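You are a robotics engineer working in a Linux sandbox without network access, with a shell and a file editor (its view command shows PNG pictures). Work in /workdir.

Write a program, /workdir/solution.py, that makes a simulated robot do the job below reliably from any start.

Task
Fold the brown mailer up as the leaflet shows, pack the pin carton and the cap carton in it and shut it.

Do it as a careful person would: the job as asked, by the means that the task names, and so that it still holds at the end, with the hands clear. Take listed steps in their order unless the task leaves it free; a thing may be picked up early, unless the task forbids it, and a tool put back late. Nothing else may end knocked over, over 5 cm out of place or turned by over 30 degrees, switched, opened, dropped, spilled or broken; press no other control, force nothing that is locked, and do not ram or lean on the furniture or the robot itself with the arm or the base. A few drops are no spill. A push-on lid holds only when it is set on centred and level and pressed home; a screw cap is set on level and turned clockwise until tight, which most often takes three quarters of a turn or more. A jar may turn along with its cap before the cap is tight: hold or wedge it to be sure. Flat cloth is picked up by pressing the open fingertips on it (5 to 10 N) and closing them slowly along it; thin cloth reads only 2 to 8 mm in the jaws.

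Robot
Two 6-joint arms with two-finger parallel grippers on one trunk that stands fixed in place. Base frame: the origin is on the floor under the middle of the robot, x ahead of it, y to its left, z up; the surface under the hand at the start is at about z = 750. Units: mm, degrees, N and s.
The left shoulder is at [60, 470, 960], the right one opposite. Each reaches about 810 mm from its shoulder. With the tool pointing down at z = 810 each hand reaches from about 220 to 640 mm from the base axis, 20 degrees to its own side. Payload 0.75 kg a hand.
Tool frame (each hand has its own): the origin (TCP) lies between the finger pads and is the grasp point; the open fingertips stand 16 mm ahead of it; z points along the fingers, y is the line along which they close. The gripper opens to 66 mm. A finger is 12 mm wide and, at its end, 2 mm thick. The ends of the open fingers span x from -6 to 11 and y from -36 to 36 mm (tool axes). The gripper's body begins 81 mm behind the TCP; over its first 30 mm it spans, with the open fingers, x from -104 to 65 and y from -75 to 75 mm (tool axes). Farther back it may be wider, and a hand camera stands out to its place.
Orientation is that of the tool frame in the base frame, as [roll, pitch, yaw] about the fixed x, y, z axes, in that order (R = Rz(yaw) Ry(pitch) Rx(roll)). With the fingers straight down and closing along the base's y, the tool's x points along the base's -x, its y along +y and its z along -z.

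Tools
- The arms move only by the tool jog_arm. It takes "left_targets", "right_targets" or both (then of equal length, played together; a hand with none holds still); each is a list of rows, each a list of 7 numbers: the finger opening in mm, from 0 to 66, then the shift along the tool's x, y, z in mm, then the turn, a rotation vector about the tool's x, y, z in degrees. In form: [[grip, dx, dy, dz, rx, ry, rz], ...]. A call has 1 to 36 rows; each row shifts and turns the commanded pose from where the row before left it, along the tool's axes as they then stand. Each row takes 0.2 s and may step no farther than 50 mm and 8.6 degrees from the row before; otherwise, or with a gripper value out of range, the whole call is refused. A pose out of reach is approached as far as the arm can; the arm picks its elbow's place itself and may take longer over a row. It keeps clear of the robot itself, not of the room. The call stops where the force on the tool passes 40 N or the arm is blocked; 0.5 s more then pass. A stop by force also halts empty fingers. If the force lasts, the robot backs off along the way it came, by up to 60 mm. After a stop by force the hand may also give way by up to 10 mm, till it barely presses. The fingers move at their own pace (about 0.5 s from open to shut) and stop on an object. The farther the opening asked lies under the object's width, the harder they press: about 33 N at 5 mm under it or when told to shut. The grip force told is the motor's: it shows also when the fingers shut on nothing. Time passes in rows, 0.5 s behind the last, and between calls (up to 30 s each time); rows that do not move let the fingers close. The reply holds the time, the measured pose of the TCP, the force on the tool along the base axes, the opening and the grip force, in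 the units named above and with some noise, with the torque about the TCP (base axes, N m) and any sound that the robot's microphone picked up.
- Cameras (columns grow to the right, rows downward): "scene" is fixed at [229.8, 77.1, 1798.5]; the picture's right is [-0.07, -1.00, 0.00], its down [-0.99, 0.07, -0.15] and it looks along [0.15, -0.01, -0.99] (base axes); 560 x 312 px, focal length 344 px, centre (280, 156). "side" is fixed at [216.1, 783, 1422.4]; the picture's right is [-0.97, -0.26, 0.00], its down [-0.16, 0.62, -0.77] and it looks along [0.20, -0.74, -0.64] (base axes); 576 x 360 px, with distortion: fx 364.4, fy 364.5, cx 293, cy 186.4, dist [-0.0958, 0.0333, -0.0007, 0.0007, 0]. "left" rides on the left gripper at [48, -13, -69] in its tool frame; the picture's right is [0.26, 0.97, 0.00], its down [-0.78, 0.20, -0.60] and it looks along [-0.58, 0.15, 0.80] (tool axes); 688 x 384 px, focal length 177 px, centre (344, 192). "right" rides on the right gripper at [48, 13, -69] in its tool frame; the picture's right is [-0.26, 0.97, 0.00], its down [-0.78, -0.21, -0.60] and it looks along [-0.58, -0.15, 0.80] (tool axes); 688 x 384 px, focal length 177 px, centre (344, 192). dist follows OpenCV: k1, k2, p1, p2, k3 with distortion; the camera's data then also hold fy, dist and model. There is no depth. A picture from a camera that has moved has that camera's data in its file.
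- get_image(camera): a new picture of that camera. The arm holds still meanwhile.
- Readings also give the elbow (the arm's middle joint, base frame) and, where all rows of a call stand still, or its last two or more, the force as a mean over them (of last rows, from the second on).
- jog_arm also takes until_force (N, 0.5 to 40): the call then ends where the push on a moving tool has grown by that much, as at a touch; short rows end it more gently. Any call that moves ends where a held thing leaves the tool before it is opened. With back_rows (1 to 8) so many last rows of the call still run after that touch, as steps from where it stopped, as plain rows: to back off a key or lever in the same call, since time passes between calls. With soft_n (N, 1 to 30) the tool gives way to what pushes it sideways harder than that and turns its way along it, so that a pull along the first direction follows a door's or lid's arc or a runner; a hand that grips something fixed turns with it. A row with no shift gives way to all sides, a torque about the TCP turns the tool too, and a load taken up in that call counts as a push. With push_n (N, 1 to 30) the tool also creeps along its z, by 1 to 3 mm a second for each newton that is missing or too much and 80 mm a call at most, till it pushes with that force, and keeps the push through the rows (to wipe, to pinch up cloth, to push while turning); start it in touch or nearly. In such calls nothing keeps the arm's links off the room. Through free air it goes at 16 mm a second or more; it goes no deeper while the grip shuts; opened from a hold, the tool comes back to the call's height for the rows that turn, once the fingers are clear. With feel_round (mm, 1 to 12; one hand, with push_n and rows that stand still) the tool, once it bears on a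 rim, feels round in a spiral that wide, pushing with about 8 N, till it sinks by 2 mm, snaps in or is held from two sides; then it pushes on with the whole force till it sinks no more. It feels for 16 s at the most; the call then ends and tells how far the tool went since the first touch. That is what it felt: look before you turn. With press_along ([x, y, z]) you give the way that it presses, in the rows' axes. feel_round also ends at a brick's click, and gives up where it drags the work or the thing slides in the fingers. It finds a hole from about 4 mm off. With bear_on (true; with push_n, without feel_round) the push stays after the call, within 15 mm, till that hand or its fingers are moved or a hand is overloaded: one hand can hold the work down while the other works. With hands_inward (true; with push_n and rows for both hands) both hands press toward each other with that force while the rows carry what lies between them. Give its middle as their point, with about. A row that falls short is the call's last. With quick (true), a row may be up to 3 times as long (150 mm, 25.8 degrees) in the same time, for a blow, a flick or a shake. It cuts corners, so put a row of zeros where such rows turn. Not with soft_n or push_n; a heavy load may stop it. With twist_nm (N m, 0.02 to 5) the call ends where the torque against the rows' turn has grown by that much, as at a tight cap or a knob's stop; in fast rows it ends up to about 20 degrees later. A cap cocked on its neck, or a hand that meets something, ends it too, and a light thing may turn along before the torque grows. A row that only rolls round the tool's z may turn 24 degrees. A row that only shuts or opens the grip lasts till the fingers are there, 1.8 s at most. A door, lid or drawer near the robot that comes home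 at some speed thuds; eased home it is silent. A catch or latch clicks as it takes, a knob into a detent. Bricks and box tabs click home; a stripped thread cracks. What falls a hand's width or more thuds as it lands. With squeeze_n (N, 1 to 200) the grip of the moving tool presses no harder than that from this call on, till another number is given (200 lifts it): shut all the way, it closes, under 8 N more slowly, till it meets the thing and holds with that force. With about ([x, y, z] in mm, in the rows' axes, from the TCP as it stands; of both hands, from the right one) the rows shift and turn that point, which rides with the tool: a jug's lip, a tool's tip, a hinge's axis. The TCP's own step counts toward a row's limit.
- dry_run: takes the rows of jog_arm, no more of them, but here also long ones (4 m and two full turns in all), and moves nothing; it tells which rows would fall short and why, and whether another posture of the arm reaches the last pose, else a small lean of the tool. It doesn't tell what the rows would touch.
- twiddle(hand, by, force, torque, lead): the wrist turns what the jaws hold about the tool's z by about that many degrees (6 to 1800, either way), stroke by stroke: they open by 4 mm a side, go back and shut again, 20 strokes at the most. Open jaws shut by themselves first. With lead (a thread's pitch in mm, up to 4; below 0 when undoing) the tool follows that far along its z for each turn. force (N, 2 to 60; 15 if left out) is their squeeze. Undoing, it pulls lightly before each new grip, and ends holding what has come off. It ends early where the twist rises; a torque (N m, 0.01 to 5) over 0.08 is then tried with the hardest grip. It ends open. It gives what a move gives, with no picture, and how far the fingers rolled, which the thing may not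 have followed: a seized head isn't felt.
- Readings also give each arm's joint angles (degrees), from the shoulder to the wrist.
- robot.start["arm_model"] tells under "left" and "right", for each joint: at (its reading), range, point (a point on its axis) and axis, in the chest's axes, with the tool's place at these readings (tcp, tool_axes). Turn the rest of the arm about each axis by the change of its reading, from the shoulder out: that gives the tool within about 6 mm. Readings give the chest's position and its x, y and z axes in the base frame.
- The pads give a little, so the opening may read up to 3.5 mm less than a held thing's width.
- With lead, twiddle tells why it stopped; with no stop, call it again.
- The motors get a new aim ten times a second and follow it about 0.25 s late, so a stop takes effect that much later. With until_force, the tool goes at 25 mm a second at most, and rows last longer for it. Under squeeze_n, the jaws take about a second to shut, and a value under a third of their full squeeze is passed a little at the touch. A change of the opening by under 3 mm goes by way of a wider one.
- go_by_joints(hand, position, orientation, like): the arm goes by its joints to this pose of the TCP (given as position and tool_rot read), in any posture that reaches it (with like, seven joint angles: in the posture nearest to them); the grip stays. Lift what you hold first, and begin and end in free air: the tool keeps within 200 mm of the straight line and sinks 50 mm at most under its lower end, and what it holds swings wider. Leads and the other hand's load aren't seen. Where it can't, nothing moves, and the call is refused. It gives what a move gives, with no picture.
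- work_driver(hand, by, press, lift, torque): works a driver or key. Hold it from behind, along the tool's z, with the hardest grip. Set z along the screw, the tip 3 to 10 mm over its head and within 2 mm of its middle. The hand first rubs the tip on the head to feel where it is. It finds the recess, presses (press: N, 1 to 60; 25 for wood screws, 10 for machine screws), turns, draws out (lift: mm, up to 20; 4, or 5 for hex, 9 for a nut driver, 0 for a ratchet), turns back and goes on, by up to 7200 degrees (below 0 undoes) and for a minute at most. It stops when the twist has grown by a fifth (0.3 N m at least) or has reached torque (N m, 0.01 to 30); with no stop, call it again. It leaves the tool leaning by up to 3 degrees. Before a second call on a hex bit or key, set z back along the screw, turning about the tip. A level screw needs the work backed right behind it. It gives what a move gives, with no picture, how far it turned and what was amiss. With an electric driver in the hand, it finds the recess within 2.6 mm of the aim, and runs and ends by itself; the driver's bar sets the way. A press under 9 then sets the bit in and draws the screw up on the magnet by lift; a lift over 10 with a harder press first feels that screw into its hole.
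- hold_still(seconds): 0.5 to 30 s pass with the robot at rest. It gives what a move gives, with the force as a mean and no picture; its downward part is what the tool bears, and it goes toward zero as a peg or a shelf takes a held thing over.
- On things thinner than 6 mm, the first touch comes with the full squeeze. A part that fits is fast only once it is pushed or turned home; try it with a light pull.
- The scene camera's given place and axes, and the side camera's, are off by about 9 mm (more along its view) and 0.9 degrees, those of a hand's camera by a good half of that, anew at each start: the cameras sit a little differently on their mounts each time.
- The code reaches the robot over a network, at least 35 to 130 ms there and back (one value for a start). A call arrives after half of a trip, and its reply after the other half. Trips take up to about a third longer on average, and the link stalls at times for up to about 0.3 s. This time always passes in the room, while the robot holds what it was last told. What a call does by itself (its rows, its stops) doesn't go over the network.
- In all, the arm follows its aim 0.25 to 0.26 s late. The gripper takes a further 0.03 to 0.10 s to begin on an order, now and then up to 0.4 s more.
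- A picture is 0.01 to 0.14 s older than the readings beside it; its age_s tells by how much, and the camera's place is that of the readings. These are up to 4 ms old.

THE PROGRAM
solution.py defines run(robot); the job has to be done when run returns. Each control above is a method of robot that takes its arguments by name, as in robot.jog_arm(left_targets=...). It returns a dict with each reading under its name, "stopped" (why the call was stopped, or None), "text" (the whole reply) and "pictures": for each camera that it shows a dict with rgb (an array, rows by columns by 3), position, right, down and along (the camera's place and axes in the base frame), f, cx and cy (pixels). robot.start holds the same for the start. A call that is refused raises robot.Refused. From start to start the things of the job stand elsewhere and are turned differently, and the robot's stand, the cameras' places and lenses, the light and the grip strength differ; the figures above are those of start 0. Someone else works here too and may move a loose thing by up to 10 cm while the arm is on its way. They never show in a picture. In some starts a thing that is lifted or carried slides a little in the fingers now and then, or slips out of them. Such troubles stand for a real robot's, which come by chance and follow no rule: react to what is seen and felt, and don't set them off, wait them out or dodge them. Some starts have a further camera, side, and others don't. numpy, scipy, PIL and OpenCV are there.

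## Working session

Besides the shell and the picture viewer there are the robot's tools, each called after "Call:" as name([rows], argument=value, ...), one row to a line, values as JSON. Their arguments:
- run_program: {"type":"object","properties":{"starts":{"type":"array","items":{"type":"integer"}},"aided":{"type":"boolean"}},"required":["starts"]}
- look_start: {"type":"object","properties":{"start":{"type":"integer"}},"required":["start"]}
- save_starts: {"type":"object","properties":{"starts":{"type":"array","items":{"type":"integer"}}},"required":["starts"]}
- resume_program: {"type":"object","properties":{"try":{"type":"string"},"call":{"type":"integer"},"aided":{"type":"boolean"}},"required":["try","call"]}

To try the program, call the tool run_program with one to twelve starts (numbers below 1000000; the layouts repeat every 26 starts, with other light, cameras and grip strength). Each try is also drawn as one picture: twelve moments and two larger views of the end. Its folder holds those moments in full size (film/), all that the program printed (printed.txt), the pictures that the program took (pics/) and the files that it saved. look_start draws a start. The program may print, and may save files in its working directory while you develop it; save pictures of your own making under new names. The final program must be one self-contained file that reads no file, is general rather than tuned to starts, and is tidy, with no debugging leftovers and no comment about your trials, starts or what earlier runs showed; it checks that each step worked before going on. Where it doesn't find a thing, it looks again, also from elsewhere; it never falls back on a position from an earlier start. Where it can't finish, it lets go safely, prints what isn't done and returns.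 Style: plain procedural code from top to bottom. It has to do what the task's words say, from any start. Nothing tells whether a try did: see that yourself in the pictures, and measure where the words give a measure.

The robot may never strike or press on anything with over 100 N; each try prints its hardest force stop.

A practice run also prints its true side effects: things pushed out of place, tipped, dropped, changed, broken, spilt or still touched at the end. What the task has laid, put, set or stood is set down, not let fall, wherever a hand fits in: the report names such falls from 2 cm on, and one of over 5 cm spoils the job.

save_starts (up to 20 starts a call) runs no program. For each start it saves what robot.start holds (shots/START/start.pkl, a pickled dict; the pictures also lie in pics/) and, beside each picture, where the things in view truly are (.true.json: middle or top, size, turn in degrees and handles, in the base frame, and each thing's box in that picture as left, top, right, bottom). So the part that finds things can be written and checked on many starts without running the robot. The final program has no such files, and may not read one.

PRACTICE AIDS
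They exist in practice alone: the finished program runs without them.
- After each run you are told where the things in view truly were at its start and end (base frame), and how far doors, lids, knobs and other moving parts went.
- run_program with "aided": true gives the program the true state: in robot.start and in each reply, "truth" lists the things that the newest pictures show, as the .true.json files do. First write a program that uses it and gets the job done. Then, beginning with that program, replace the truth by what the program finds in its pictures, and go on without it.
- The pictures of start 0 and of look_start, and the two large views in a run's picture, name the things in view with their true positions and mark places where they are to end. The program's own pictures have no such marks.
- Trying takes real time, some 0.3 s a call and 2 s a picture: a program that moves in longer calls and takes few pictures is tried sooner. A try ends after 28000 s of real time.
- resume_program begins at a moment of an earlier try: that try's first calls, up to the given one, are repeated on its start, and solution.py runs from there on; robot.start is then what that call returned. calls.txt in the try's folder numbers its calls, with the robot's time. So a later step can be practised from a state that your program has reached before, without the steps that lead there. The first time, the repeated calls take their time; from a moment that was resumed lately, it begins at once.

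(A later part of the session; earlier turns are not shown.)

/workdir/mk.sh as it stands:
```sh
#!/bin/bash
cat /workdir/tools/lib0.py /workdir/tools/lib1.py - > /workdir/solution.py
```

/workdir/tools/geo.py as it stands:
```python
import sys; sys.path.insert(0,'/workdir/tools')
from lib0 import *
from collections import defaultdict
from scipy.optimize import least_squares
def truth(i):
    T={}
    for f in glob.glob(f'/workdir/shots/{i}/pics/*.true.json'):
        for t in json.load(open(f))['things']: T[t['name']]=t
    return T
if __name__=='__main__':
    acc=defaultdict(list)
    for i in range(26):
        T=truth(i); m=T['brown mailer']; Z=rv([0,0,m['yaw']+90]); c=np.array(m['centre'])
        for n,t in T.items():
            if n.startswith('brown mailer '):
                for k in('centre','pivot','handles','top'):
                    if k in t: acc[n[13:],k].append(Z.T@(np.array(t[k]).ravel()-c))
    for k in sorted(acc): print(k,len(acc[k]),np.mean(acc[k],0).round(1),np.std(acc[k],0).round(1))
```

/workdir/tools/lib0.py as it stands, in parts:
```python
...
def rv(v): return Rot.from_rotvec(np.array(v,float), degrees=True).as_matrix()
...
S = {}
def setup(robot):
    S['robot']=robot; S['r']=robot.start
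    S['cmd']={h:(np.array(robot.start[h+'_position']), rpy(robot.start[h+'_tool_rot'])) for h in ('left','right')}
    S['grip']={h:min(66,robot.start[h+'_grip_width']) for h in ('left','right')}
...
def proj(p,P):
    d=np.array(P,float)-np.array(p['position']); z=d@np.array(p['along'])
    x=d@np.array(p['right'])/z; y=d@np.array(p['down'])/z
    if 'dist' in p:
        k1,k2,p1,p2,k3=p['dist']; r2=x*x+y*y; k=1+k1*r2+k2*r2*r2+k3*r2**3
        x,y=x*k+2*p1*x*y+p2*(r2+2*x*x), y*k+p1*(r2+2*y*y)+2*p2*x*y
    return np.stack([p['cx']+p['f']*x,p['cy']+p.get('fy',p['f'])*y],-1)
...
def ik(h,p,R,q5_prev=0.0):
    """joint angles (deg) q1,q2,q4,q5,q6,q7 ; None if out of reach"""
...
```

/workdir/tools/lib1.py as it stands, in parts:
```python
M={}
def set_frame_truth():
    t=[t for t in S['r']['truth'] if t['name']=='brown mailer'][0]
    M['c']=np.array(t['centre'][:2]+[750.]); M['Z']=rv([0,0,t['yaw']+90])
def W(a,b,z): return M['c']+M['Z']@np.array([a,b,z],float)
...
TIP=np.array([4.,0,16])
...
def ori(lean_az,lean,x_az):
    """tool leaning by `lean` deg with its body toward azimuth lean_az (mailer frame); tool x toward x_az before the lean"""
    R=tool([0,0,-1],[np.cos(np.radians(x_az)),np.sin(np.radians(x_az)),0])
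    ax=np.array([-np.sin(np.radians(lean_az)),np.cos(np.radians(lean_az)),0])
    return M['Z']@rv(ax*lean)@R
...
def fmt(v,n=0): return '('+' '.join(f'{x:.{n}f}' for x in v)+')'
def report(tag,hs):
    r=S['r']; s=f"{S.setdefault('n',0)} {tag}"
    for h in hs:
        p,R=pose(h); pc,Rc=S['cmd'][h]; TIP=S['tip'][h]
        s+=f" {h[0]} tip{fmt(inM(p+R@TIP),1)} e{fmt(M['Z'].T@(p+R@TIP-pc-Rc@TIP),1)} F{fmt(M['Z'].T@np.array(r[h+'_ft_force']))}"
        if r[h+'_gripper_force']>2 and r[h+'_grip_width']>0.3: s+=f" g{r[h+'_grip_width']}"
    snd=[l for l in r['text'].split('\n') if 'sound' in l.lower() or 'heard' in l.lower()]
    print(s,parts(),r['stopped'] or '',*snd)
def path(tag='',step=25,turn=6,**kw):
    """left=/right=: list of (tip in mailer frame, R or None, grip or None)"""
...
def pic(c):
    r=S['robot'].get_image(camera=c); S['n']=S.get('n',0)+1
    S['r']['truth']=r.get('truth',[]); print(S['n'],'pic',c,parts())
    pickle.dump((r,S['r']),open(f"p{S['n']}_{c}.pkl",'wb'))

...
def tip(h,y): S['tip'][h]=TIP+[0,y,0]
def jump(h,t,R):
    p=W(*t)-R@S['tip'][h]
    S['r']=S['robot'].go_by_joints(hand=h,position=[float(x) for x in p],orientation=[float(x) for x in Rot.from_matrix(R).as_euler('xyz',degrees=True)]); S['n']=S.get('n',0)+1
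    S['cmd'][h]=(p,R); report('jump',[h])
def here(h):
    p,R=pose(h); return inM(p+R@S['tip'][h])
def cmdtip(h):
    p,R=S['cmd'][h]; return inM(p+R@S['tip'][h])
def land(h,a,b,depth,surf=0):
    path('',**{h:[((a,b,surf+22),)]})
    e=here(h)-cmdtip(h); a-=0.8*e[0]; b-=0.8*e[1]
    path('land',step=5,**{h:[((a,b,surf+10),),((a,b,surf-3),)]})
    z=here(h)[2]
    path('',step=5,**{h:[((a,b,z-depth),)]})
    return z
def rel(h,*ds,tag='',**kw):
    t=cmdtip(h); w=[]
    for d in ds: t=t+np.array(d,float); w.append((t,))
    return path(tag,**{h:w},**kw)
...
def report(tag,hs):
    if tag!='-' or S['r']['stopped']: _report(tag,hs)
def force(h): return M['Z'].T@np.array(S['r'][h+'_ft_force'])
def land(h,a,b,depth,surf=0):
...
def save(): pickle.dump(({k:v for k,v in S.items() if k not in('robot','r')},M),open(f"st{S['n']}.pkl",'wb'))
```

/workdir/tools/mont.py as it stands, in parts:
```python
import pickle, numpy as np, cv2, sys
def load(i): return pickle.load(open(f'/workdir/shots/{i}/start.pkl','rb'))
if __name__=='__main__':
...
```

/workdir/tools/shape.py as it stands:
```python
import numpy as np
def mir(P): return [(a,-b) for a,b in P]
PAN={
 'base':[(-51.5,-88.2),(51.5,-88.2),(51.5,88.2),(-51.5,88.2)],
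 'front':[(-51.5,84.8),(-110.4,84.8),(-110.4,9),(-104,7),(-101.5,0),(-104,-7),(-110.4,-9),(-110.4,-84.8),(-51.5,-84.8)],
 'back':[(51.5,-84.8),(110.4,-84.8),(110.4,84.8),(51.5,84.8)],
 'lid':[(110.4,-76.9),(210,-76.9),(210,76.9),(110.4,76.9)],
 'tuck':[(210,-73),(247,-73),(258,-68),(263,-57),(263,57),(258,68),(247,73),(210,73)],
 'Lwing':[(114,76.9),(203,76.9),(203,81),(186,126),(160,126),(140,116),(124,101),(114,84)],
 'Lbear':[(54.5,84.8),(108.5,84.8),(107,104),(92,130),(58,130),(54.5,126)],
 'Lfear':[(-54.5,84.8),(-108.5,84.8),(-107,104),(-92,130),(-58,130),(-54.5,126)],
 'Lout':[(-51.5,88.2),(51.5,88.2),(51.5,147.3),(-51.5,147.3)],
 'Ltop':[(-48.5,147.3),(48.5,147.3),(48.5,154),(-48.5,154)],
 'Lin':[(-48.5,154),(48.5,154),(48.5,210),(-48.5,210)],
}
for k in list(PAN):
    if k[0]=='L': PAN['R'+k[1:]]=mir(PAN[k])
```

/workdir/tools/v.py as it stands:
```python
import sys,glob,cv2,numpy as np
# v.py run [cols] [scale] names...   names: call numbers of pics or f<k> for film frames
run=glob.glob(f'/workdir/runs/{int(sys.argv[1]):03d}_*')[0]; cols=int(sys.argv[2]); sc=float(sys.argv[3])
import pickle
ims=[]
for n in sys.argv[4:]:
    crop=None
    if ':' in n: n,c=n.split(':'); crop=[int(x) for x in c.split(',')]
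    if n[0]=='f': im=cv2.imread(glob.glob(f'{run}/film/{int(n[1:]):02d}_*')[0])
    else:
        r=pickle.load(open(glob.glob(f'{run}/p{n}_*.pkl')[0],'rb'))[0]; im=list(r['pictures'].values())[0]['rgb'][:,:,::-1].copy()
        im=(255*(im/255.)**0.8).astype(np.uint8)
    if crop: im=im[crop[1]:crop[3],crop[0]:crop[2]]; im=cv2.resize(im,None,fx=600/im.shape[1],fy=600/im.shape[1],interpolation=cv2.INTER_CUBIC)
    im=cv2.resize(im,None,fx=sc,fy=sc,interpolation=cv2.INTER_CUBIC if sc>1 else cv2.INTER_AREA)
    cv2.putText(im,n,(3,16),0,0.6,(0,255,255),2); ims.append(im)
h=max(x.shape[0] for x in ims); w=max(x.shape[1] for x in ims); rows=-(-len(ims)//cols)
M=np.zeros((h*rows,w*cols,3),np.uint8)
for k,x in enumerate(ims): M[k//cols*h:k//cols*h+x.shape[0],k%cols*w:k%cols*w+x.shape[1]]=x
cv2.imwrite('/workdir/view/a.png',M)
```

Call:
resume_program(try="runs/010_start15", call=34, aided=true)

```text
start 15: the program ran to its end; ended at 97 s after 21 calls; force stops 0; side effects: sample mailer is still touched; picture: runs/011_start15/film.png
truly, at the start (base frame, mm): brown mailer middle [317.0, 61.0, 751.0], turned -84.0 degrees; pin carton middle [315.0, 365.0, 758.0], turned -115.0 degrees; brown mailer inside top [321.0, 61.0, 753.0], turned -84.0 degrees; cap carton middle [522.0, -155.0, 759.0], turned 100.0 degrees; blue plug middle [403.0, -585.0, 757.0], turned -90.0 degrees; white plug middle [331.0, -583.0, 757.0], turned -90.0 degrees; yellow plug middle [475.0, -585.0, 757.0], turned -90.0 degrees; red plug middle [367.0, -505.0, 757.0], turned -90.0 degrees; brown mailer left back ear middle [384.0, 177.0, 751.0], turned to 0.0 degrees (shut 90.0, open 0.0); black plug middle [439.0, -503.0, 757.0], turned -90.0 degrees; brown mailer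 left wall top middle [300.0, 211.0, 751.0], turned to -0.0 degrees (shut 90.0, open 0.0); green plug middle [295.0, -505.0, 757.0], turned -90.0 degrees; brown mailer left inner wall middle [296.0, 243.0, 751.0], turned to -0.0 degrees (shut 90.0, open 0.0); brown mailer left outer wall middle [304.0, 178.0, 751.0], turned to -0.0 degrees (shut 90.0, open 0.0); brown mailer left lid wing middle [465.0, 177.0, 751.0], turned to 0.0 degrees (shut 90.0, open 0.0); brown mailer left front ear middle [226.0, 159.0, 751.0], turned to -0.0 degrees (shut 90.0, open 0.0)
truly, at the end (base frame, mm): brown mailer middle [322.0, 56.0, 751.0], turned -83.0 degrees; pin carton middle [315.0, 365.0, 758.0], turned -115.0 degrees; brown mailer inside top [326.0, 56.0, 753.0], turned -83.0 degrees; cap carton middle [522.0, -155.0, 759.0], turned 100.0 degrees; brown mailer right inner wall middle [339.0, -81.0, 832.0], turned to -2.7 degrees (shut 90.0, open 0.0); brown mailer right wall top middle [337.0, -62.0, 806.0], turned to -4.8 degrees (shut 90.0, open 0.0); brown mailer left outer wall middle [307.0, 173.0, 752.0], turned to 0.1 degrees (shut 90.0, open 0.0); brown mailer right outer wall middle [335.0, -46.0, 778.0], turned to 61.2 degrees (shut 90.0, open 0.0); brown mailer front wall middle [242.0, 45.0, 752.0], turned to 0.2 degrees (shut 90.0, open 0.0); brown mailer back wall middle [402.0, 66.0, 751.0], turned to 0.0 degrees (shut 90.0, open 0.0); brown mailer left front ear middle [229.0, 152.0, 752.0], turned to 0.0 degrees (shut 90.0, open 0.0); brown mailer left back ear middle [387.0, 172.0, 752.0], turned to 0.0 degrees (shut 90.0, open 0.0); brown mailer left wall top middle [303.0, 205.0, 752.0], turned to -0.0 degrees (shut 90.0, open 0.0); brown mailer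 right front ear middle [256.0, -61.0, 752.0], turned to 0.0 degrees (shut 90.0, open 0.0); brown mailer right back ear middle [414.0, -41.0, 752.0], turned to 0.1 degrees (shut 90.0, open 0.0); brown mailer left inner wall middle [298.0, 237.0, 752.0], turned to -0.0 degrees (shut 90.0, open 0.0)
truly, parts that move: brown mailer left back ear turns from 90 (shut) to 0 (open) degrees: 0 at the start, 0 to 0 on the way, 0 at the end; brown mailer left wall top turns from 90 (shut) to 0 (open) degrees: -0 at the start, -0 to -0 on the way, -0 at the end; brown mailer left inner wall turns from 90 (shut) to 0 (open) degrees: -0 at the start, -0 to -0 on the way, -0 at the end; brown mailer left outer wall turns from 90 (shut) to 0 (open) degrees: -0 at the start, -0 to 0.1 on the way, 0.1 at the end; brown mailer left lid wing turns from 90 (shut) to 0 (open) degrees: 0 at the start, 0 to 0 on the way, 0 at the end; brown mailer left front ear turns from 90 (shut) to 0 (open) degrees: -0 at the start, -0 to -0 on the way, 0 at the end; brown mailer back wall turns from 90 (shut) to 0 (open) degrees: -0 at the start, -0 to -0 on the way, 0 at the end; brown mailer front wall turns from 90 (shut) to 0 (open) degrees: 0 at the start, 0 to 0.2 on the way, 0.2 at the end
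35  r tip(-20.6 -201.7 41.7) e(2.1 -14.7 -14.9) F(1 -6 0) [3 -4 1 y1 t0] Rin=26 Rtop=14 
36  r tip(-21.1 -196.8 47.9) e(1.6 -13.8 -14.7) F(1 -4 -1) [3 -4 1 y1 t0] Rin=32 Rout=1 Rtop=15 
37  r tip(-29.3 -186.3 52.9) e(-6.6 -7.3 -15.7) F(-1 -1 -2) [3 -4 1 y1 t0] Rin=11 Rtop=-2 
38  r tip(-28.9 -182.0 58.0) e(-6.2 -7.0 -16.6) F(-1 -1 -2) [3 -4 1 y1 t0] Rin=11 Rtop=-2 
39  r tip(-24.8 -225.7 64.3) e(-2.1 -0.7 -10.3) F(2 1 -1) [3 -4 1 y1 t0] Rin=11 Rtop=-2 
39  r tip(-26.0 -226.2 64.3) e(-3.3 -1.2 -10.3) F(2 0 -1) [3 -4 1 y1 t0] Rin=11 Rtop=-2 
40  r tip(-8.2 -237.4 10.0) e(-8.2 -2.4 -6.0) F(-2 -1 2) [3 -4 1 y1 t0] Rin=11 Rtop=-2 
41  r tip(-5.7 -176.8 8.2) e(-5.7 -6.8 -7.8) F(-2 -3 1) [4 -4 1 y1 t0] Rin=18 Rout=6 Rtop=4 
42  r tip(-2.0 -150.6 15.2) e(-2.0 -10.6 -9.8) F(-3 -5 1) [4 -4 1 y1 t0] Rin=18 Rout=18 Rtop=5 
43  r tip(-2.3 -129.9 24.2) e(-2.3 -9.9 -10.8) F(-2 -4 1) [4 -4 1 y1 t0] Rin=13 Rout=37 Rtop=2 
44  r tip(-1.0 -111.8 30.8) e(-1.0 -11.8 -11.2) F(-3 -6 1) [4 -4 1 y1 t0] Rin=13 Rout=62 Rtop=1 
45  r tip(-0.4 -96.1 33.2) e(-0.4 -11.1 -11.8) F(-3 -5 2) [4 -4 1 y1 t0] Rin=11 Rout=89 Rtop=-1 
46 pic right [4 -4 1 y1 t0] Rin=10 Rout=90 Rtop=-1
47  r tip(-3.5 -182.1 30.6) e(-3.5 -2.1 -14.4) F(3 2 -2) [4 -4 1 y1 t0] Rin=11 Rout=41 
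47  r tip(-4.7 -182.5 31.5) e(-4.7 -2.5 -13.5) F(3 2 -1) [4 -4 1 y1 t0] Rin=11 Rout=41 
48 pic right [4 -4 1 y1 t0] Rin=11 Rout=41
49  r tip(-1.4 -76.3 28.6) e(-1.4 -16.3 -16.4) F(-5 -10 1) [4 -4 1 y1 t0] Rin=-23 Rout=127 Rtop=-18 
50  r tip(-3.6 -181.4 30.6) e(-3.6 -1.4 -14.4) F(2 2 -2) [4 -4 1 y1 t0] Rin=-3 Rout=61 Rtop=-5 
50  r tip(-4.8 -182.4 30.8) e(-4.8 -2.4 -14.2) F(2 2 -1) [3 -5 1 y1 t0] Rin=-3 Rout=61 Rtop=-5 
50  r tip(-5.0 -183.0 32.9) e(-5.0 -3.0 -12.1) F(-0 1 -1) [4 -5 1 y1 t0] Rin=-3 Rout=61 Rtop=-5 
51 pic right [4 -5 1 y1 t0] Rin=-3 Rout=61 Rtop=-5
```

```bash
cd /workdir; head -3 runs/011_start15/calls.txt; tail -2 runs/011_start15/calls.txt; python3 - <<'E'
s=open('tools/lib1.py').read()
s=s.replace("def report(tag,hs):\n    if tag!='-'","def report(tag,hs):\n    save()\n    if tag!='-'")
s=s.replace("""open(f"p{S['n']}_{c}.pkl",'wb'))""","""open(f"p{S['n']}_{c}.pkl",'wb')); save()""")
s+='''
def resume(robot,run,n):
    a,b=pickle.load(open(glob.glob(f'/workdir/runs/{run:03d}_*')[0]+f'/st{n}.pkl','rb'))
    S.update(a); M.update(b); S['robot']=robot; S['r']=robot.start
def wait(t,hs=()):
    S['r']=S['robot'].hold_still(seconds=t); S['n']+=1; report('wait',hs)
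'''
open('tools/lib1.py','w').write(s)
E
./mk.sh <<'E'
def run(robot):
    setup(robot); M['c']=np.array([317,61,750.]); M['Z']=rv([0,0,6])
    tip('right',-34); R=ori(-90,45,180)
    S['cmd']['right']=(W(0,-180,45)-R@S['tip']['right'],R); S['grip']['right']=66
    R=ori(90,20,180); S['cmd']['left']=(W(0,37,2)-R@TIP,R); S['grip']['left']=0
    S['n']=55
    path('-',left=[((0,37,30),),((0,130,30),)])
    land('left',0,130,5)
    for T in (0,30):
        path('',right=[((0,-60,45),)],step=10)
        if T: wait(T)
        path('',right=[((0,-180,45),)])
    for T in (0,0,30):
        path('',right=[((0,-80,55),),((0,-35,35),),((0,-30,12),)],step=10)
        if T: wait(T); pic('right')
        path('',right=[((0,-35,35),),((0,-80,55),),((0,-180,45),)])
    wait(30)
E
```

```text
1 1.5 s go_by_joints
2 3.2 s go_by_joints
3 3.3 s get_image
54 97.2 s hold_still
55 97.3 s get_image
```

Call:
resume_program(try="runs/011_start15", call=55, aided=true)

```text
start 15: the program ran to its end; ended at 225 s after 22 calls; force stops 1, the hardest at 43 N; side effects: sample mailer right inner is still touched; sample mailer left side is still touched; picture: runs/012_start15/film.png
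truly, at the start (base frame, mm): brown mailer middle [317.0, 61.0, 751.0], turned -84.0 degrees; pin carton middle [315.0, 365.0, 758.0], turned -115.0 degrees; brown mailer inside top [321.0, 61.0, 753.0], turned -84.0 degrees; cap carton middle [522.0, -155.0, 759.0], turned 100.0 degrees; blue plug middle [403.0, -585.0, 757.0], turned -90.0 degrees; white plug middle [331.0, -583.0, 757.0], turned -90.0 degrees; yellow plug middle [475.0, -585.0, 757.0], turned -90.0 degrees; red plug middle [367.0, -505.0, 757.0], turned -90.0 degrees; brown mailer left back ear middle [384.0, 177.0, 751.0], turned to 0.0 degrees (shut 90.0, open 0.0); black plug middle [439.0, -503.0, 757.0], turned -90.0 degrees; brown mailer left wall top middle [300.0, 211.0, 751.0], turned to -0.0 degrees (shut 90.0, open 0.0); green plug middle [295.0, -505.0, 757.0], turned -90.0 degrees; brown mailer left inner wall middle [296.0, 243.0, 751.0], turned to -0.0 degrees (shut 90.0, open 0.0); brown mailer left outer wall middle [304.0, 178.0, 751.0], turned to -0.0 degrees (shut 90.0, open 0.0); brown mailer left lid wing middle [465.0, 177.0, 751.0], turned to 0.0 degrees (shut 90.0, open 0.0); brown mailer left front ear middle [226.0, 159.0, 751.0], turned to -0.0 degrees (shut 90.0, open 0.0)
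truly, at the end (base frame, mm): brown mailer middle [348.0, 82.0, 752.0], turned -92.0 degrees; pin carton middle [315.0, 365.0, 758.0], turned -115.0 degrees; brown mailer inside top [352.0, 82.0, 753.0], turned -92.0 degrees; cap carton middle [523.0, -161.0, 759.0], turned 96.0 degrees; brown mailer left front ear middle [273.0, 193.0, 752.0], turned to 1.1 degrees (shut 90.0, open 0.0); brown mailer right inner wall middle [343.0, -61.0, 826.0], turned to -14.4 degrees (shut 90.0, open 0.0); brown mailer left outer wall middle [353.0, 200.0, 751.0], turned to -0.0 degrees (shut 90.0, open 0.0); brown mailer left wall top middle [354.0, 233.0, 752.0], turned to 0.1 degrees (shut 90.0, open 0.0); brown mailer right wall top middle [344.0, -36.0, 806.0], turned to -10.7 degrees (shut 90.0, open 0.0); brown mailer left inner wall middle [355.0, 265.0, 752.0], turned to 0.0 degrees (shut 90.0, open 0.0); brown mailer right outer wall middle [345.0, -20.0, 778.0], turned to 61.7 degrees (shut 90.0, open 0.0); brown mailer front wall middle [268.0, 85.0, 752.0], turned to 0.8 degrees (shut 90.0, open 0.0); brown mailer right front ear middle [265.0, -22.0, 752.0], turned to 0.5 degrees (shut 90.0, open 0.0); brown mailer left back ear middle [432.0, 187.0, 752.0], turned to 0.7 degrees (shut 90.0, open 0.0); brown mailer right back ear middle [424.0, -28.0, 752.0], turned to 0.6 degrees (shut 90.0, open 0.0); brown mailer back wall middle [430.0, 80.0, 751.0], turned to -0.0 degrees (shut 90.0, open 0.0)
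truly, parts that move: brown mailer left back ear turns from 90 (shut) to 0 (open) degrees: 0 at the start, 0 to 0.8 on the way, 0.7 at the end; brown mailer left wall top turns from 90 (shut) to 0 (open) degrees: -0 at the start, -0 to 1 on the way, 0.1 at the end; brown mailer left inner wall turns from 90 (shut) to 0 (open) degrees: -0 at the start, -0.1 to -0 on the way, 0 at the end; brown mailer left outer wall turns from 90 (shut) to 0 (open) degrees: -0 at the start, -0.1 to 0.1 on the way, -0 at the end; brown mailer left lid wing turns from 90 (shut) to 0 (open) degrees: 0 at the start, 0 to 0 on the way, 0 at the end; brown mailer left front ear turns from 90 (shut) to 0 (open) degrees: -0 at the start, -0 to 1.1 on the way, 1.1 at the end; brown mailer right inner wall turns from 90 (shut) to 0 (open) degrees: 17.6 at the start, -24.3 to 31.8 on the way, -14.4 at the end; brown mailer right wall top turns from 90 (shut) to 0 (open) degrees: 10.8 at the start, -22.6 to 14.7 on the way, -10.7 at the end
63 land l tip(-2.0 131.0 5.2) e(-4.2 1.4 4.1) F(-4 9 20) [4 -5 1 y2 t0] Ltop=1 Rin=-3 Rout=60 Rtop=-5 
64  r tip(-1.5 -73.8 31.0) e(-1.5 -13.8 -14.0) F(-3 -8 2) [4 -5 1 y2 t0] Ltop=1 Rin=-22 Rout=129 Rtop=-18 
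65  r tip(-4.4 -182.0 31.2) e(-4.4 -2.0 -13.8) F(2 2 -2) [5 -6 1 y2 t0] Ltop=1 Rin=-3 Rout=62 Rtop=-5 
66  r tip(-1.1 -72.2 31.5) e(-1.1 -12.2 -13.5) F(-5 -8 2) [5 -6 1 y2 t0] Ltop=1 Rin=-22 Rout=131 Rtop=-18 
67 wait [6 -6 1 y2 t0] Ltop=1 Rin=-22 Rout=134 Rtop=-21 
68  r tip(-4.2 -182.0 32.0) e(-4.2 -2.0 -13.0) F(3 1 -2) [6 -6 1 y2 t0] Ltop=1 Rin=-5 Rout=65 Rtop=-9 
69  r tip(21.6 -57.8 30.3) e(-0.0 0.0 0.0) F(2 -0 4) [26 3 1 y8 t0] Ltop=1 Rin=-24 Rout=140 Rtop=-23 stopped in row 19 (right hand): the force on the tool passed its limit at 43 N (the readings are from after the stop); the commanded pose is now the measured one
70  r tip(-3.6 -178.1 40.2) e(-3.6 1.9 -4.8) F(2 3 -2) [15 1 1 y4 t0] Ltop=1 Rin=-6 Rout=68 Rtop=-10 
71  r tip(5.7 -25.7 35.7) e(5.7 4.3 23.7) F(-6 -11 20) [26 24 1 y3 t0] Lbe=1 Lfe=1 Rin=-10 Rout=142 Rtop=-13 
72  r tip(-3.9 -174.9 44.2) e(-3.9 5.1 -0.8) F(3 3 2) [15 -117 1 y12 t0] Lbe=1 Lfe=1 Rin=-6 Rout=135 Rtop=-10 
73  r tip(5.6 -24.9 37.6) e(5.6 5.1 25.6) F(-6 -10 20) [33 17 1 y-8 t0] Lbe=1 Lfe=1 Rin=-6 Rout=142 Rtop=-10 
74 wait [33 19 1 y-8 t0] Lbe=1 Lfe=1 Rin=-6 Rout=142 Rtop=-10 
75 pic right [33 19 1 y-8 t0] Lbe=1 Lfe=1 Rin=-6 Rout=142 Rtop=-10
76  r tip(-5.1 -178.3 38.8) e(-5.1 1.7 -6.2) F(2 2 -1) [33 18 1 y-8 t0] Lbe=1 Lfe=1 Rbe=1 Rin=-14 Rout=61 Rtop=-11 f=1 
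77 wait [33 18 2 y-8 t0] Lbe=1 Lfe=1 Rbe=1 Rin=-14 Rout=62 Rtop=-11 f=1
```

```bash
cd /workdir; ./mk.sh <<'E'
def run(robot):
    resume(robot,12,63)
    path('',right=[((0,-230,45),)])
    tip('right',0)
    path('',right=[((0,-200,60),ori(-90,30,180),0)])
    for b,z,T in((-75,50,0),(-60,45,0),(-45,35,0),(-45,35,30),(-35,20,0)):
        path('in',right=[((0,-85,55),),((0,b,z),)],step=10)
        if T: wait(T)
        path('out',right=[((0,-85,55),),((0,-170,55),)])
    wait(30)
E
```

```text
(no output)
```

Call:
resume_program(try="runs/012_start15", call=63, aided=true)

```text
start 15: the program ran to its end; ended at 194 s after 14 calls; force stops 1, the hardest at 42 N; side effects: sample mailer left side is still touched; picture: runs/013_start15/film.png
truly, at the start (base frame, mm): brown mailer middle [317.0, 61.0, 751.0], turned -84.0 degrees; pin carton middle [315.0, 365.0, 758.0], turned -115.0 degrees; brown mailer inside top [321.0, 61.0, 753.0], turned -84.0 degrees; cap carton middle [522.0, -155.0, 759.0], turned 100.0 degrees; blue plug middle [403.0, -585.0, 757.0], turned -90.0 degrees; white plug middle [331.0, -583.0, 757.0], turned -90.0 degrees; yellow plug middle [475.0, -585.0, 757.0], turned -90.0 degrees; red plug middle [367.0, -505.0, 757.0], turned -90.0 degrees; brown mailer left back ear middle [384.0, 177.0, 751.0], turned to 0.0 degrees (shut 90.0, open 0.0); black plug middle [439.0, -503.0, 757.0], turned -90.0 degrees; brown mailer left wall top middle [300.0, 211.0, 751.0], turned to -0.0 degrees (shut 90.0, open 0.0); green plug middle [295.0, -505.0, 757.0], turned -90.0 degrees; brown mailer left inner wall middle [296.0, 243.0, 751.0], turned to -0.0 degrees (shut 90.0, open 0.0); brown mailer left outer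 wall middle [304.0, 178.0, 751.0], turned to -0.0 degrees (shut 90.0, open 0.0); brown mailer left lid wing middle [465.0, 177.0, 751.0], turned to 0.0 degrees (shut 90.0, open 0.0); brown mailer left front ear middle [226.0, 159.0, 751.0], turned to -0.0 degrees (shut 90.0, open 0.0)
truly, at the end (base frame, mm): brown mailer middle [345.0, 68.0, 752.0], turned -75.0 degrees; pin carton middle [315.0, 365.0, 758.0], turned -115.0 degrees; brown mailer inside top [349.0, 69.0, 753.0], turned -75.0 degrees; cap carton middle [522.0, -155.0, 759.0], turned 100.0 degrees; brown mailer left wall top middle [307.0, 213.0, 752.0], turned to 1.0 degrees (shut 90.0, open 0.0); brown mailer left outer wall middle [315.0, 182.0, 751.0], turned to -0.0 degrees (shut 90.0, open 0.0); brown mailer left inner wall middle [299.0, 244.0, 752.0], turned to -0.0 degrees (shut 90.0, open 0.0); brown mailer left front ear middle [241.0, 151.0, 752.0], turned to 0.1 degrees (shut 90.0, open 0.0); brown mailer left back ear middle [395.0, 192.0, 752.0], turned to 0.1 degrees (shut 90.0, open 0.0); brown mailer right front ear middle [296.0, -57.0, 752.0], turned to 0.1 degrees (shut 90.0, open 0.0); brown mailer right wall top middle [369.0, -24.0, 814.0], turned to -3.4 degrees (shut 90.0, open 0.0); brown mailer right inner wall middle [371.0, -29.0, 845.0], turned to 0.0 degrees (shut 90.0, open 0.0); brown mailer right outer wall middle [368.0, -21.0, 781.0], turned to 84.3 degrees (shut 90.0, open 0.0); brown mailer front wall middle [267.0, 47.0, 752.0], turned to 0.0 degrees (shut 90.0, open 0.0); brown mailer back wall middle [424.0, 88.0, 752.0], turned to -0.0 degrees (shut 90.0, open 0.0); brown mailer right back ear middle [449.0, -16.0, 752.0], turned to 0.2 degrees (shut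 90.0, open 0.0)
truly, parts that move: brown mailer left back ear turns from 90 (shut) to 0 (open) degrees: 0 at the start, 0 to 0.1 on the way, 0.1 at the end; brown mailer left wall top turns from 90 (shut) to 0 (open) degrees: -0 at the start, -0 to 1 on the way, 1 at the end; brown mailer left inner wall turns from 90 (shut) to 0 (open) degrees: -0 at the start, -0 to -0 on the way, -0 at the end; brown mailer left outer wall turns from 90 (shut) to 0 (open) degrees: -0 at the start, -0.1 to 0.1 on the way, -0 at the end; brown mailer left lid wing turns from 90 (shut) to 0 (open) degrees: 0 at the start, 0 to 0 on the way, 0 at the end; brown mailer left front ear turns from 90 (shut) to 0 (open) degrees: -0 at the start, -0 to 0.1 on the way, 0.1 at the end; brown mailer right inner wall turns from 90 (shut) to 0 (open) degrees: -2.7 at the start, -3.3 to 0.4 on the way, 0 at the end; brown mailer right wall top turns from 90 (shut) to 0 (open) degrees: -4.7 at the start, -5.5 to -2.7 on the way, -3.4 at the end
64  r tip(-3.0 -231.4 33.5) e(-3.0 -1.4 -11.5) F(3 1 -2) [4 -5 1 y2 t0] Ltop=1 Rin=-3 Rout=43 Rtop=-5 
65  r tip(-8.8 -205.9 45.3) e(-8.8 -5.9 -14.7) F(-1 -0 -2) [4 -5 1 y2 t0] Ltop=1 Rin=-3 Rout=46 Rtop=-6 
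66 in r tip(-1.7 -82.8 40.2) e(-1.7 -7.8 -9.8) F(-2 -4 1) [4 -5 1 y2 t0] Ltop=1 Rout=112 Rtop=-3 
67 out r tip(-3.8 -172.1 41.7) e(-3.8 -2.1 -13.3) F(2 3 -1) [4 -5 1 y2 t0] Ltop=1 Rout=61 Rtop=-3 
68 in r tip(-1.9 -69.0 33.1) e(-1.9 -9.0 -11.9) F(-2 -5 1) [4 -5 2 y2 t0] Ltop=1 Rout=134 Rtop=-3 
69 out r tip(-3.5 -171.2 40.4) e(-3.5 -1.2 -14.6) F(4 2 -2) [4 -5 1 y2 t0] Ltop=1 Rout=66 Rtop=-3 
70 in r tip(4.7 -63.3 27.4) e(4.7 -18.3 -7.6) F(-10 -22 16) [11 -4 1 y3 t0] Ltop=1 Rout=142 Rtop=-3 
71 out r tip(-3.4 -171.2 40.7) e(-3.4 -1.2 -14.3) F(2 2 -1) [11 -4 1 y3 t0] Ltop=1 Rout=72 Rtop=-3 
72 in r tip(2.8 -62.9 27.3) e(2.8 -17.9 -7.7) F(-11 -23 16) [15 -3 1 y4 t0] Ltop=1 Rout=142 Rtop=-3 
73 wait [17 -2 1 y5 t0] Ltop=1 Rout=142 Rtop=-3 
74 out r tip(-4.4 -171.2 40.4) e(-4.4 -1.2 -14.6) F(3 2 -2) [17 -2 2 y5 t0] Ltop=1 Rout=84 Rtop=-3 
75 in r tip(15.3 -62.4 27.2) e(-0.0 0.0 0.0) F(3 1 4) [31 5 1 y10 t0] Ltop=1 Rout=140 Rtop=-3 stopped in row 16 (right hand): the force on the tool passed its limit at 42 N (the readings are from after the stop); the commanded pose is now the measured one
76 out r tip(-5.4 -167.5 50.8) e(-5.4 2.5 -4.2) F(3 3 -1) [29 4 2 y9 t0] Ltop=1 Rout=84 Rtop=-3 
77 wait [29 4 2 y9 t0] Ltop=1 Rout=84 Rtop=-3
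```

```bash
cd /workdir; ./mk.sh <<'E'
def run(robot):
    resume(robot,13,69)
    for Ts in([2],[3],[5],[10],[30],[30,30]):
        path('in',right=[((0,-85,55),),((0,-54,40),)],step=20)
        for T in Ts: wait(T)
        path('out',right=[((0,-85,55),),((0,-170,55),)])
    wait(30)
E
```

```text
(no output)
```

Call:
resume_program(try="runs/013_start15", call=69, aided=true)

```text
start 15: the program ran to its end; ended at 284 s after 20 calls; force stops 0; side effects: sample mailer left side is still touched; picture: runs/014_start15/film.png
truly, at the start (base frame, mm): brown mailer middle [317.0, 61.0, 751.0], turned -84.0 degrees; pin carton middle [315.0, 365.0, 758.0], turned -115.0 degrees; brown mailer inside top [321.0, 61.0, 753.0], turned -84.0 degrees; cap carton middle [522.0, -155.0, 759.0], turned 100.0 degrees; blue plug middle [403.0, -585.0, 757.0], turned -90.0 degrees; white plug middle [331.0, -583.0, 757.0], turned -90.0 degrees; yellow plug middle [475.0, -585.0, 757.0], turned -90.0 degrees; red plug middle [367.0, -505.0, 757.0], turned -90.0 degrees; brown mailer left back ear middle [384.0, 177.0, 751.0], turned to 0.0 degrees (shut 90.0, open 0.0); black plug middle [439.0, -503.0, 757.0], turned -90.0 degrees; brown mailer left wall top middle [300.0, 211.0, 751.0], turned to -0.0 degrees (shut 90.0, open 0.0); green plug middle [295.0, -505.0, 757.0], turned -90.0 degrees; brown mailer left inner wall middle [296.0, 243.0, 751.0], turned to -0.0 degrees (shut 90.0, open 0.0); brown mailer left outer wall middle [304.0, 178.0, 751.0], turned to -0.0 degrees (shut 90.0, open 0.0); brown mailer left lid wing middle [465.0, 177.0, 751.0], turned to 0.0 degrees (shut 90.0, open 0.0); brown mailer left front ear middle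 [226.0, 159.0, 751.0], turned to -0.0 degrees (shut 90.0, open 0.0)
truly, at the end (base frame, mm): brown mailer middle [329.0, 57.0, 752.0], turned -81.0 degrees; pin carton middle [315.0, 365.0, 758.0], turned -115.0 degrees; brown mailer inside top [333.0, 57.0, 753.0], turned -81.0 degrees; cap carton middle [522.0, -155.0, 759.0], turned 100.0 degrees; brown mailer left wall top middle [305.0, 206.0, 751.0], turned to 1.0 degrees (shut 90.0, open 0.0); brown mailer left outer wall middle [310.0, 173.0, 751.0], turned to -0.1 degrees (shut 90.0, open 0.0); brown mailer left inner wall middle [300.0, 237.0, 752.0], turned to -0.0 degrees (shut 90.0, open 0.0); brown mailer right wall top middle [344.0, -37.0, 814.0], turned to -3.2 degrees (shut 90.0, open 0.0); brown mailer right inner wall middle [344.0, -43.0, 845.0], turned to 0.1 degrees (shut 90.0, open 0.0); brown mailer left front ear middle [233.0, 150.0, 752.0], turned to 0.1 degrees (shut 90.0, open 0.0); brown mailer right outer wall middle [343.0, -34.0, 781.0], turned to 83.7 degrees (shut 90.0, open 0.0); brown mailer left back ear middle [390.0, 175.0, 752.0], turned to 0.0 degrees (shut 90.0, open 0.0); brown mailer right front ear middle [267.0, -62.0, 752.0], turned to 0.0 degrees (shut 90.0, open 0.0); brown mailer right back ear middle [424.0, -37.0, 752.0], turned to 0.1 degrees (shut 90.0, open 0.0); brown mailer front wall middle [249.0, 44.0, 752.0], turned to 0.0 degrees (shut 90.0, open 0.0); brown mailer back wall middle [409.0, 70.0, 752.0], turned to -0.0 degrees (shut 90.0, open 0.0)
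truly, parts that move: brown mailer left back ear turns from 90 (shut) to 0 (open) degrees: 0 at the start, 0 to 0.1 on the way, 0 at the end; brown mailer left wall top turns from 90 (shut) to 0 (open) degrees: -0 at the start, -0 to 1 on the way, 1 at the end; brown mailer left inner wall turns from 90 (shut) to 0 (open) degrees: -0 at the start, -0 to -0 on the way, -0 at the end; brown mailer left outer wall turns from 90 (shut) to 0 (open) degrees: -0 at the start, -0.1 to -0 on the way, -0.1 at the end; brown mailer left lid wing turns from 90 (shut) to 0 (open) degrees: 0 at the start, 0 to 0 on the way, 0 at the end; brown mailer left front ear turns from 90 (shut) to 0 (open) degrees: -0 at the start, -0 to 0.1 on the way, 0.1 at the end; brown mailer right inner wall turns from 90 (shut) to 0 (open) degrees: -2.7 at the start, -3.3 to 0.4 on the way, 0.1 at the end; brown mailer right wall top turns from 90 (shut) to 0 (open) degrees: -4.7 at the start, -5.5 to -2.7 on the way, -3.2 at the end
70 in r tip(-1.9 -65.8 28.6) e(-1.9 -11.8 -11.4) F(-6 -9 5) [4 -5 1 y2 t0] Ltop=1 Rout=140 Rtop=-3 
71 wait [4 -5 1 y2 t0] Ltop=1 Rout=141 Rtop=-3 
72 out r tip(-4.4 -171.2 40.0) e(-4.4 -1.2 -15.0) F(2 2 -2) [4 -5 1 y2 t0] Ltop=1 Rout=78 Rtop=-3 
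73 in r tip(-2.5 -65.4 28.5) e(-2.5 -11.4 -11.5) F(-7 -11 5) [4 -5 1 y2 t0] Ltop=1 Rout=141 Rtop=-3 
74 wait [5 -6 1 y2 t0] Ltop=1 Rout=141 Rtop=-3 
75 out r tip(-4.1 -171.6 40.6) e(-4.1 -1.6 -14.4) F(3 2 -2) [5 -6 1 y2 t0] Ltop=1 Rout=82 Rtop=-3 
76 in r tip(-2.3 -65.8 27.9) e(-2.3 -11.8 -12.1) F(-8 -12 7) [5 -6 1 y2 t0] Ltop=1 Rout=141 Rtop=-3 
77 wait [5 -6 1 y2 t0] Ltop=1 Rout=141 Rtop=-3 
78 out r tip(-3.6 -171.6 40.5) e(-3.6 -1.6 -14.5) F(3 2 -1) [5 -6 1 y2 t0] Ltop=1 Rout=84 Rtop=-3 
79 in r tip(-2.6 -64.9 29.2) e(-2.6 -10.9 -10.8) F(-6 -9 6) [5 -6 1 y2 t0] Ltop=1 Rout=141 Rtop=-3 
80 wait [6 -6 1 y2 t0] Ltop=1 Rout=141 Rtop=-3 
81 out r tip(-3.5 -171.9 39.7) e(-3.5 -1.9 -15.3) F(2 2 -2) [6 -6 1 y2 t0] Ltop=1 Rout=84 Rtop=-3 
82 in r tip(-3.4 -65.8 28.0) e(-3.4 -11.8 -12.0) F(-7 -12 7) [6 -6 1 y2 t0] Ltop=1 Rout=141 Rtop=-3 
83 wait [9 -5 1 y2 t0] Ltop=1 Rout=141 Rtop=-3 
84 out r tip(-2.9 -170.5 40.6) e(-2.9 -0.5 -14.4) F(3 2 -2) [9 -5 1 y2 t0] Ltop=1 Rout=84 Rtop=-3 
85 in r tip(-3.0 -65.6 28.5) e(-3.0 -11.6 -11.5) F(-6 -11 6) [8 -6 1 y2 t0] Ltop=1 Rout=141 Rtop=-3 
86 wait [10 -5 1 y3 t0] Ltop=1 Rout=141 Rtop=-3 
87 wait [11 -5 1 y3 t0] Ltop=1 Rout=141 Rtop=-3 
88 out r tip(-3.8 -171.5 39.7) e(-3.8 -1.5 -15.3) F(3 2 -2) [11 -5 1 y3 t0] Ltop=1 Rout=84 Rtop=-3 
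89 wait [12 -5 2 y3 t0] Ltop=1 Rout=84 Rtop=-3
```

```bash
cd /workdir
python3 - <<'E'
import sys; sys.path.insert(0,'/workdir/tools')
from geo import *
ims=[]
for i in range(26):
    d=pickle.load(open(f'/workdir/shots/{i}/start.pkl','rb')); p=d['pictures']['scene']
    a=np.arange(850,100,-4.); b=np.arange(600,-600,-4.)
    A,B=np.meshgrid(a,b,indexing='ij')
    uv=proj(p,np.stack([A,B,0*A+750],-1)).astype(np.float32)-0.5
    im=cv2.remap(p['rgb'][:,:,::-1].copy(),uv[...,0],uv[...,1],cv2.INTER_LINEAR)
    for x in (200,400,600): cv2.line(im,(0,(850-x)//4),(299,(850-x)//4),(255,255,0),1)
    cv2.line(im,(150,0),(150,200),(255,255,0),1)
    cv2.putText(im,str(i),(3,16),0,0.6,(0,255,255),2); ims.append(im)
ims+=[ims[0]*0]*4
cv2.imwrite('view/a.png',np.vstack([np.hstack(ims[i:i+5]) for i in range(0,30,5)]))
E
```

```text
(no output)
```

View /workdir/view/a.png

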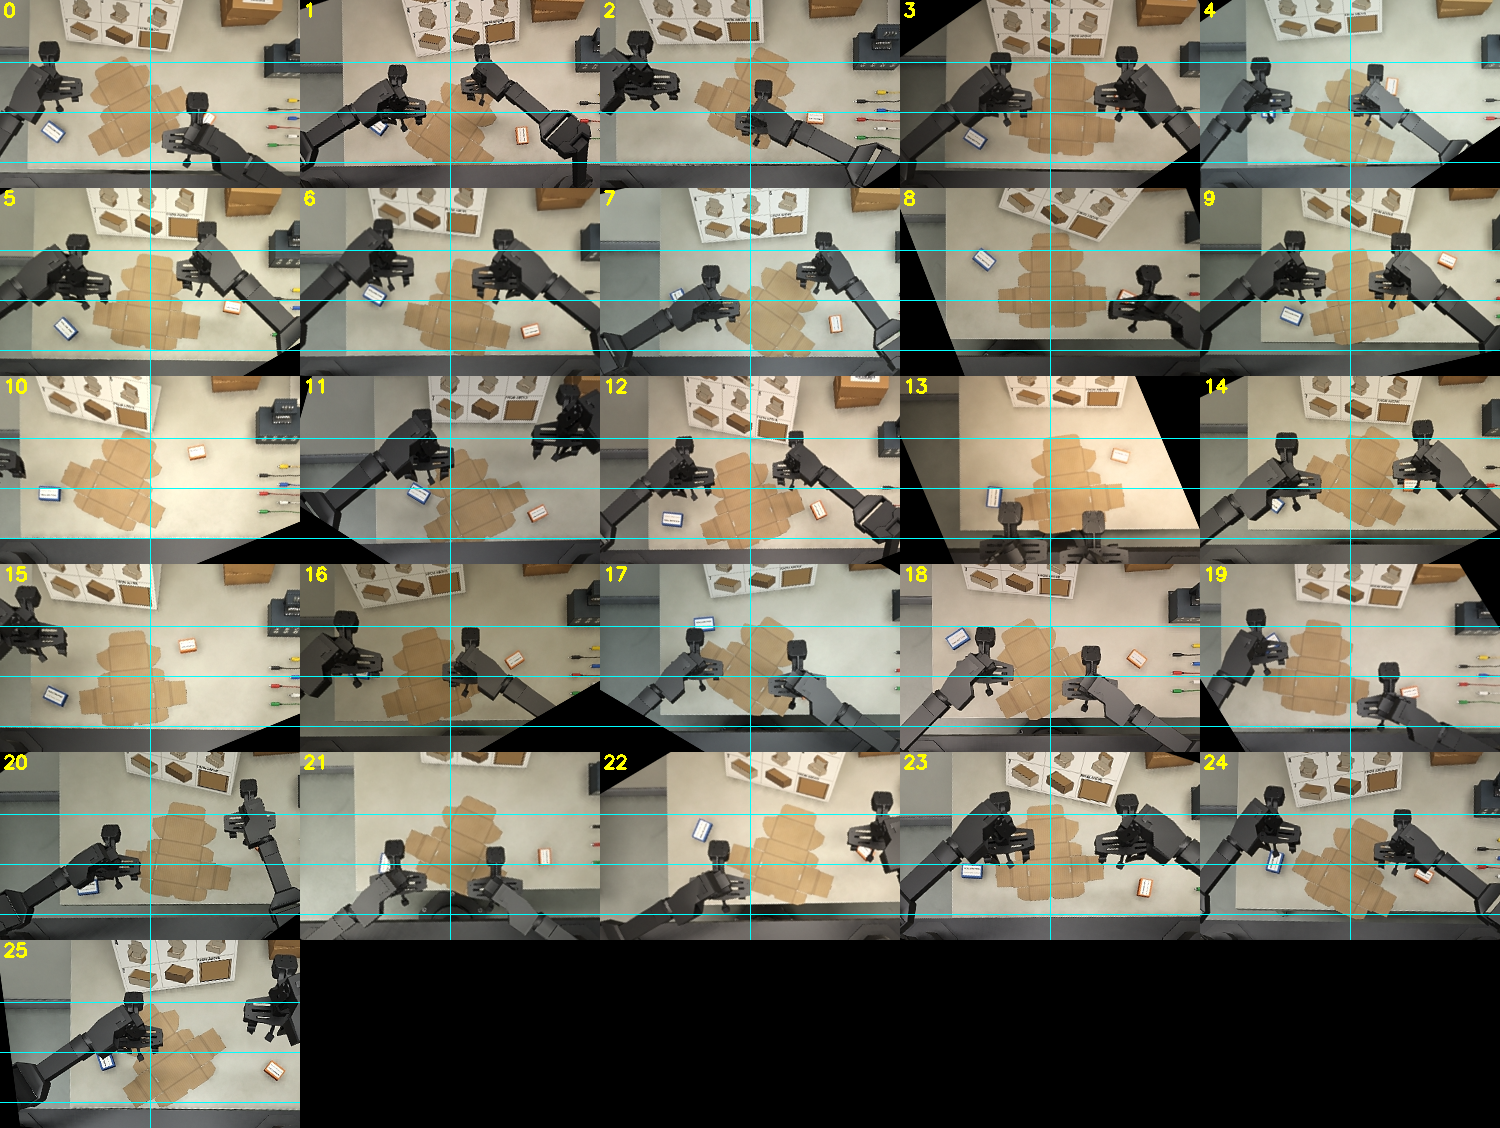

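```bash
cd /workdir
cat >> tools/lib1.py <<'E'
LOG=[]
_rep2=report
def report(tag,hs):
    r=S['r']; LOG.append((S['n'],dict(S['cmd']),{k:v for k,v in r.items() if k not in('pictures','text')})); pickle.dump(LOG,open('log.pkl','wb'))
    _rep2(tag,hs)
UPV=np.array([0,0,1.])
def mv(h,t,R=None,g=None,tag='-',**kw): return path(tag,**{h:[(t,R,g)]},**kw)
def servo(h,t,tol=1.5,n=4):
    t=np.array(t,float)
    for i in range(n):
        e=t-here(h)
        if np.abs(e).max()<tol: break
        mv(h,cmdtip(h)+e)
def edge_lift(h,edge,d,L,top=50,push=4.0,tag='-'):
    """edge: (a,b) of the flap's edge; d: unit direction toward the hinge"""
    d=np.array([d[0],d[1],0.]); s=np.array([edge[0],edge[1],0.])-14*d
    zc=land(h,s[0],s[1],-2)
    f0=force(h)@d; stall=0
    for i in range(20):
        p=here(h); dz=-0.8 if p[2]>zc+0.7 else (1.0 if force(h)[2]>4 else 0)
        mv(h,cmdtip(h)+2.5*d+dz*UPV,tag=tag)
        adv=(here(h)-p)@d
        stall=stall+1 if adv<1.0 else 0
        if stall>=2 and -force(h)@d>push+force(h)[2]*0.5 and (here(h)-s)@d>4: break
    p0=here(h); report('edge',[h]); hinge=p0+L*d; hinge[2]=zc
    off=cmdtip(h)-p0
    for th in np.radians(np.arange(5,top+1,5)):
        t=np.array(np.sin(th)*d+np.cos(th)*UPV)
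        goal=hinge+L*(-np.cos(th)*d+np.sin(th)*UPV)
        mv(h,goal+off,tag=tag)
        off=off+t*np.clip((goal-here(h))@t,-3,4)*0.8
    report('lifted',[h])
    return hinge
E
./mk.sh <<'E'
def run(robot):
    setup(robot); set_frame_truth()
    tip('right',-34)
    jump('left',(-45,150,200),ori(110,45,180))
    jump('right',(75,-250,200),ori(-90,25,180))
    pic('scene')
    path('-',left=[((-40,72,60),None,0)],right=[((75,-150,60),None,66)])
    land('left',-40,72,6)
    pic('right')
    edge_lift('right',(75,-131),(0,1),46,tag='')
    pic('right')
    rel('right',(0,-25,5))
    pic('right')
E
```

```text
(no output)
```

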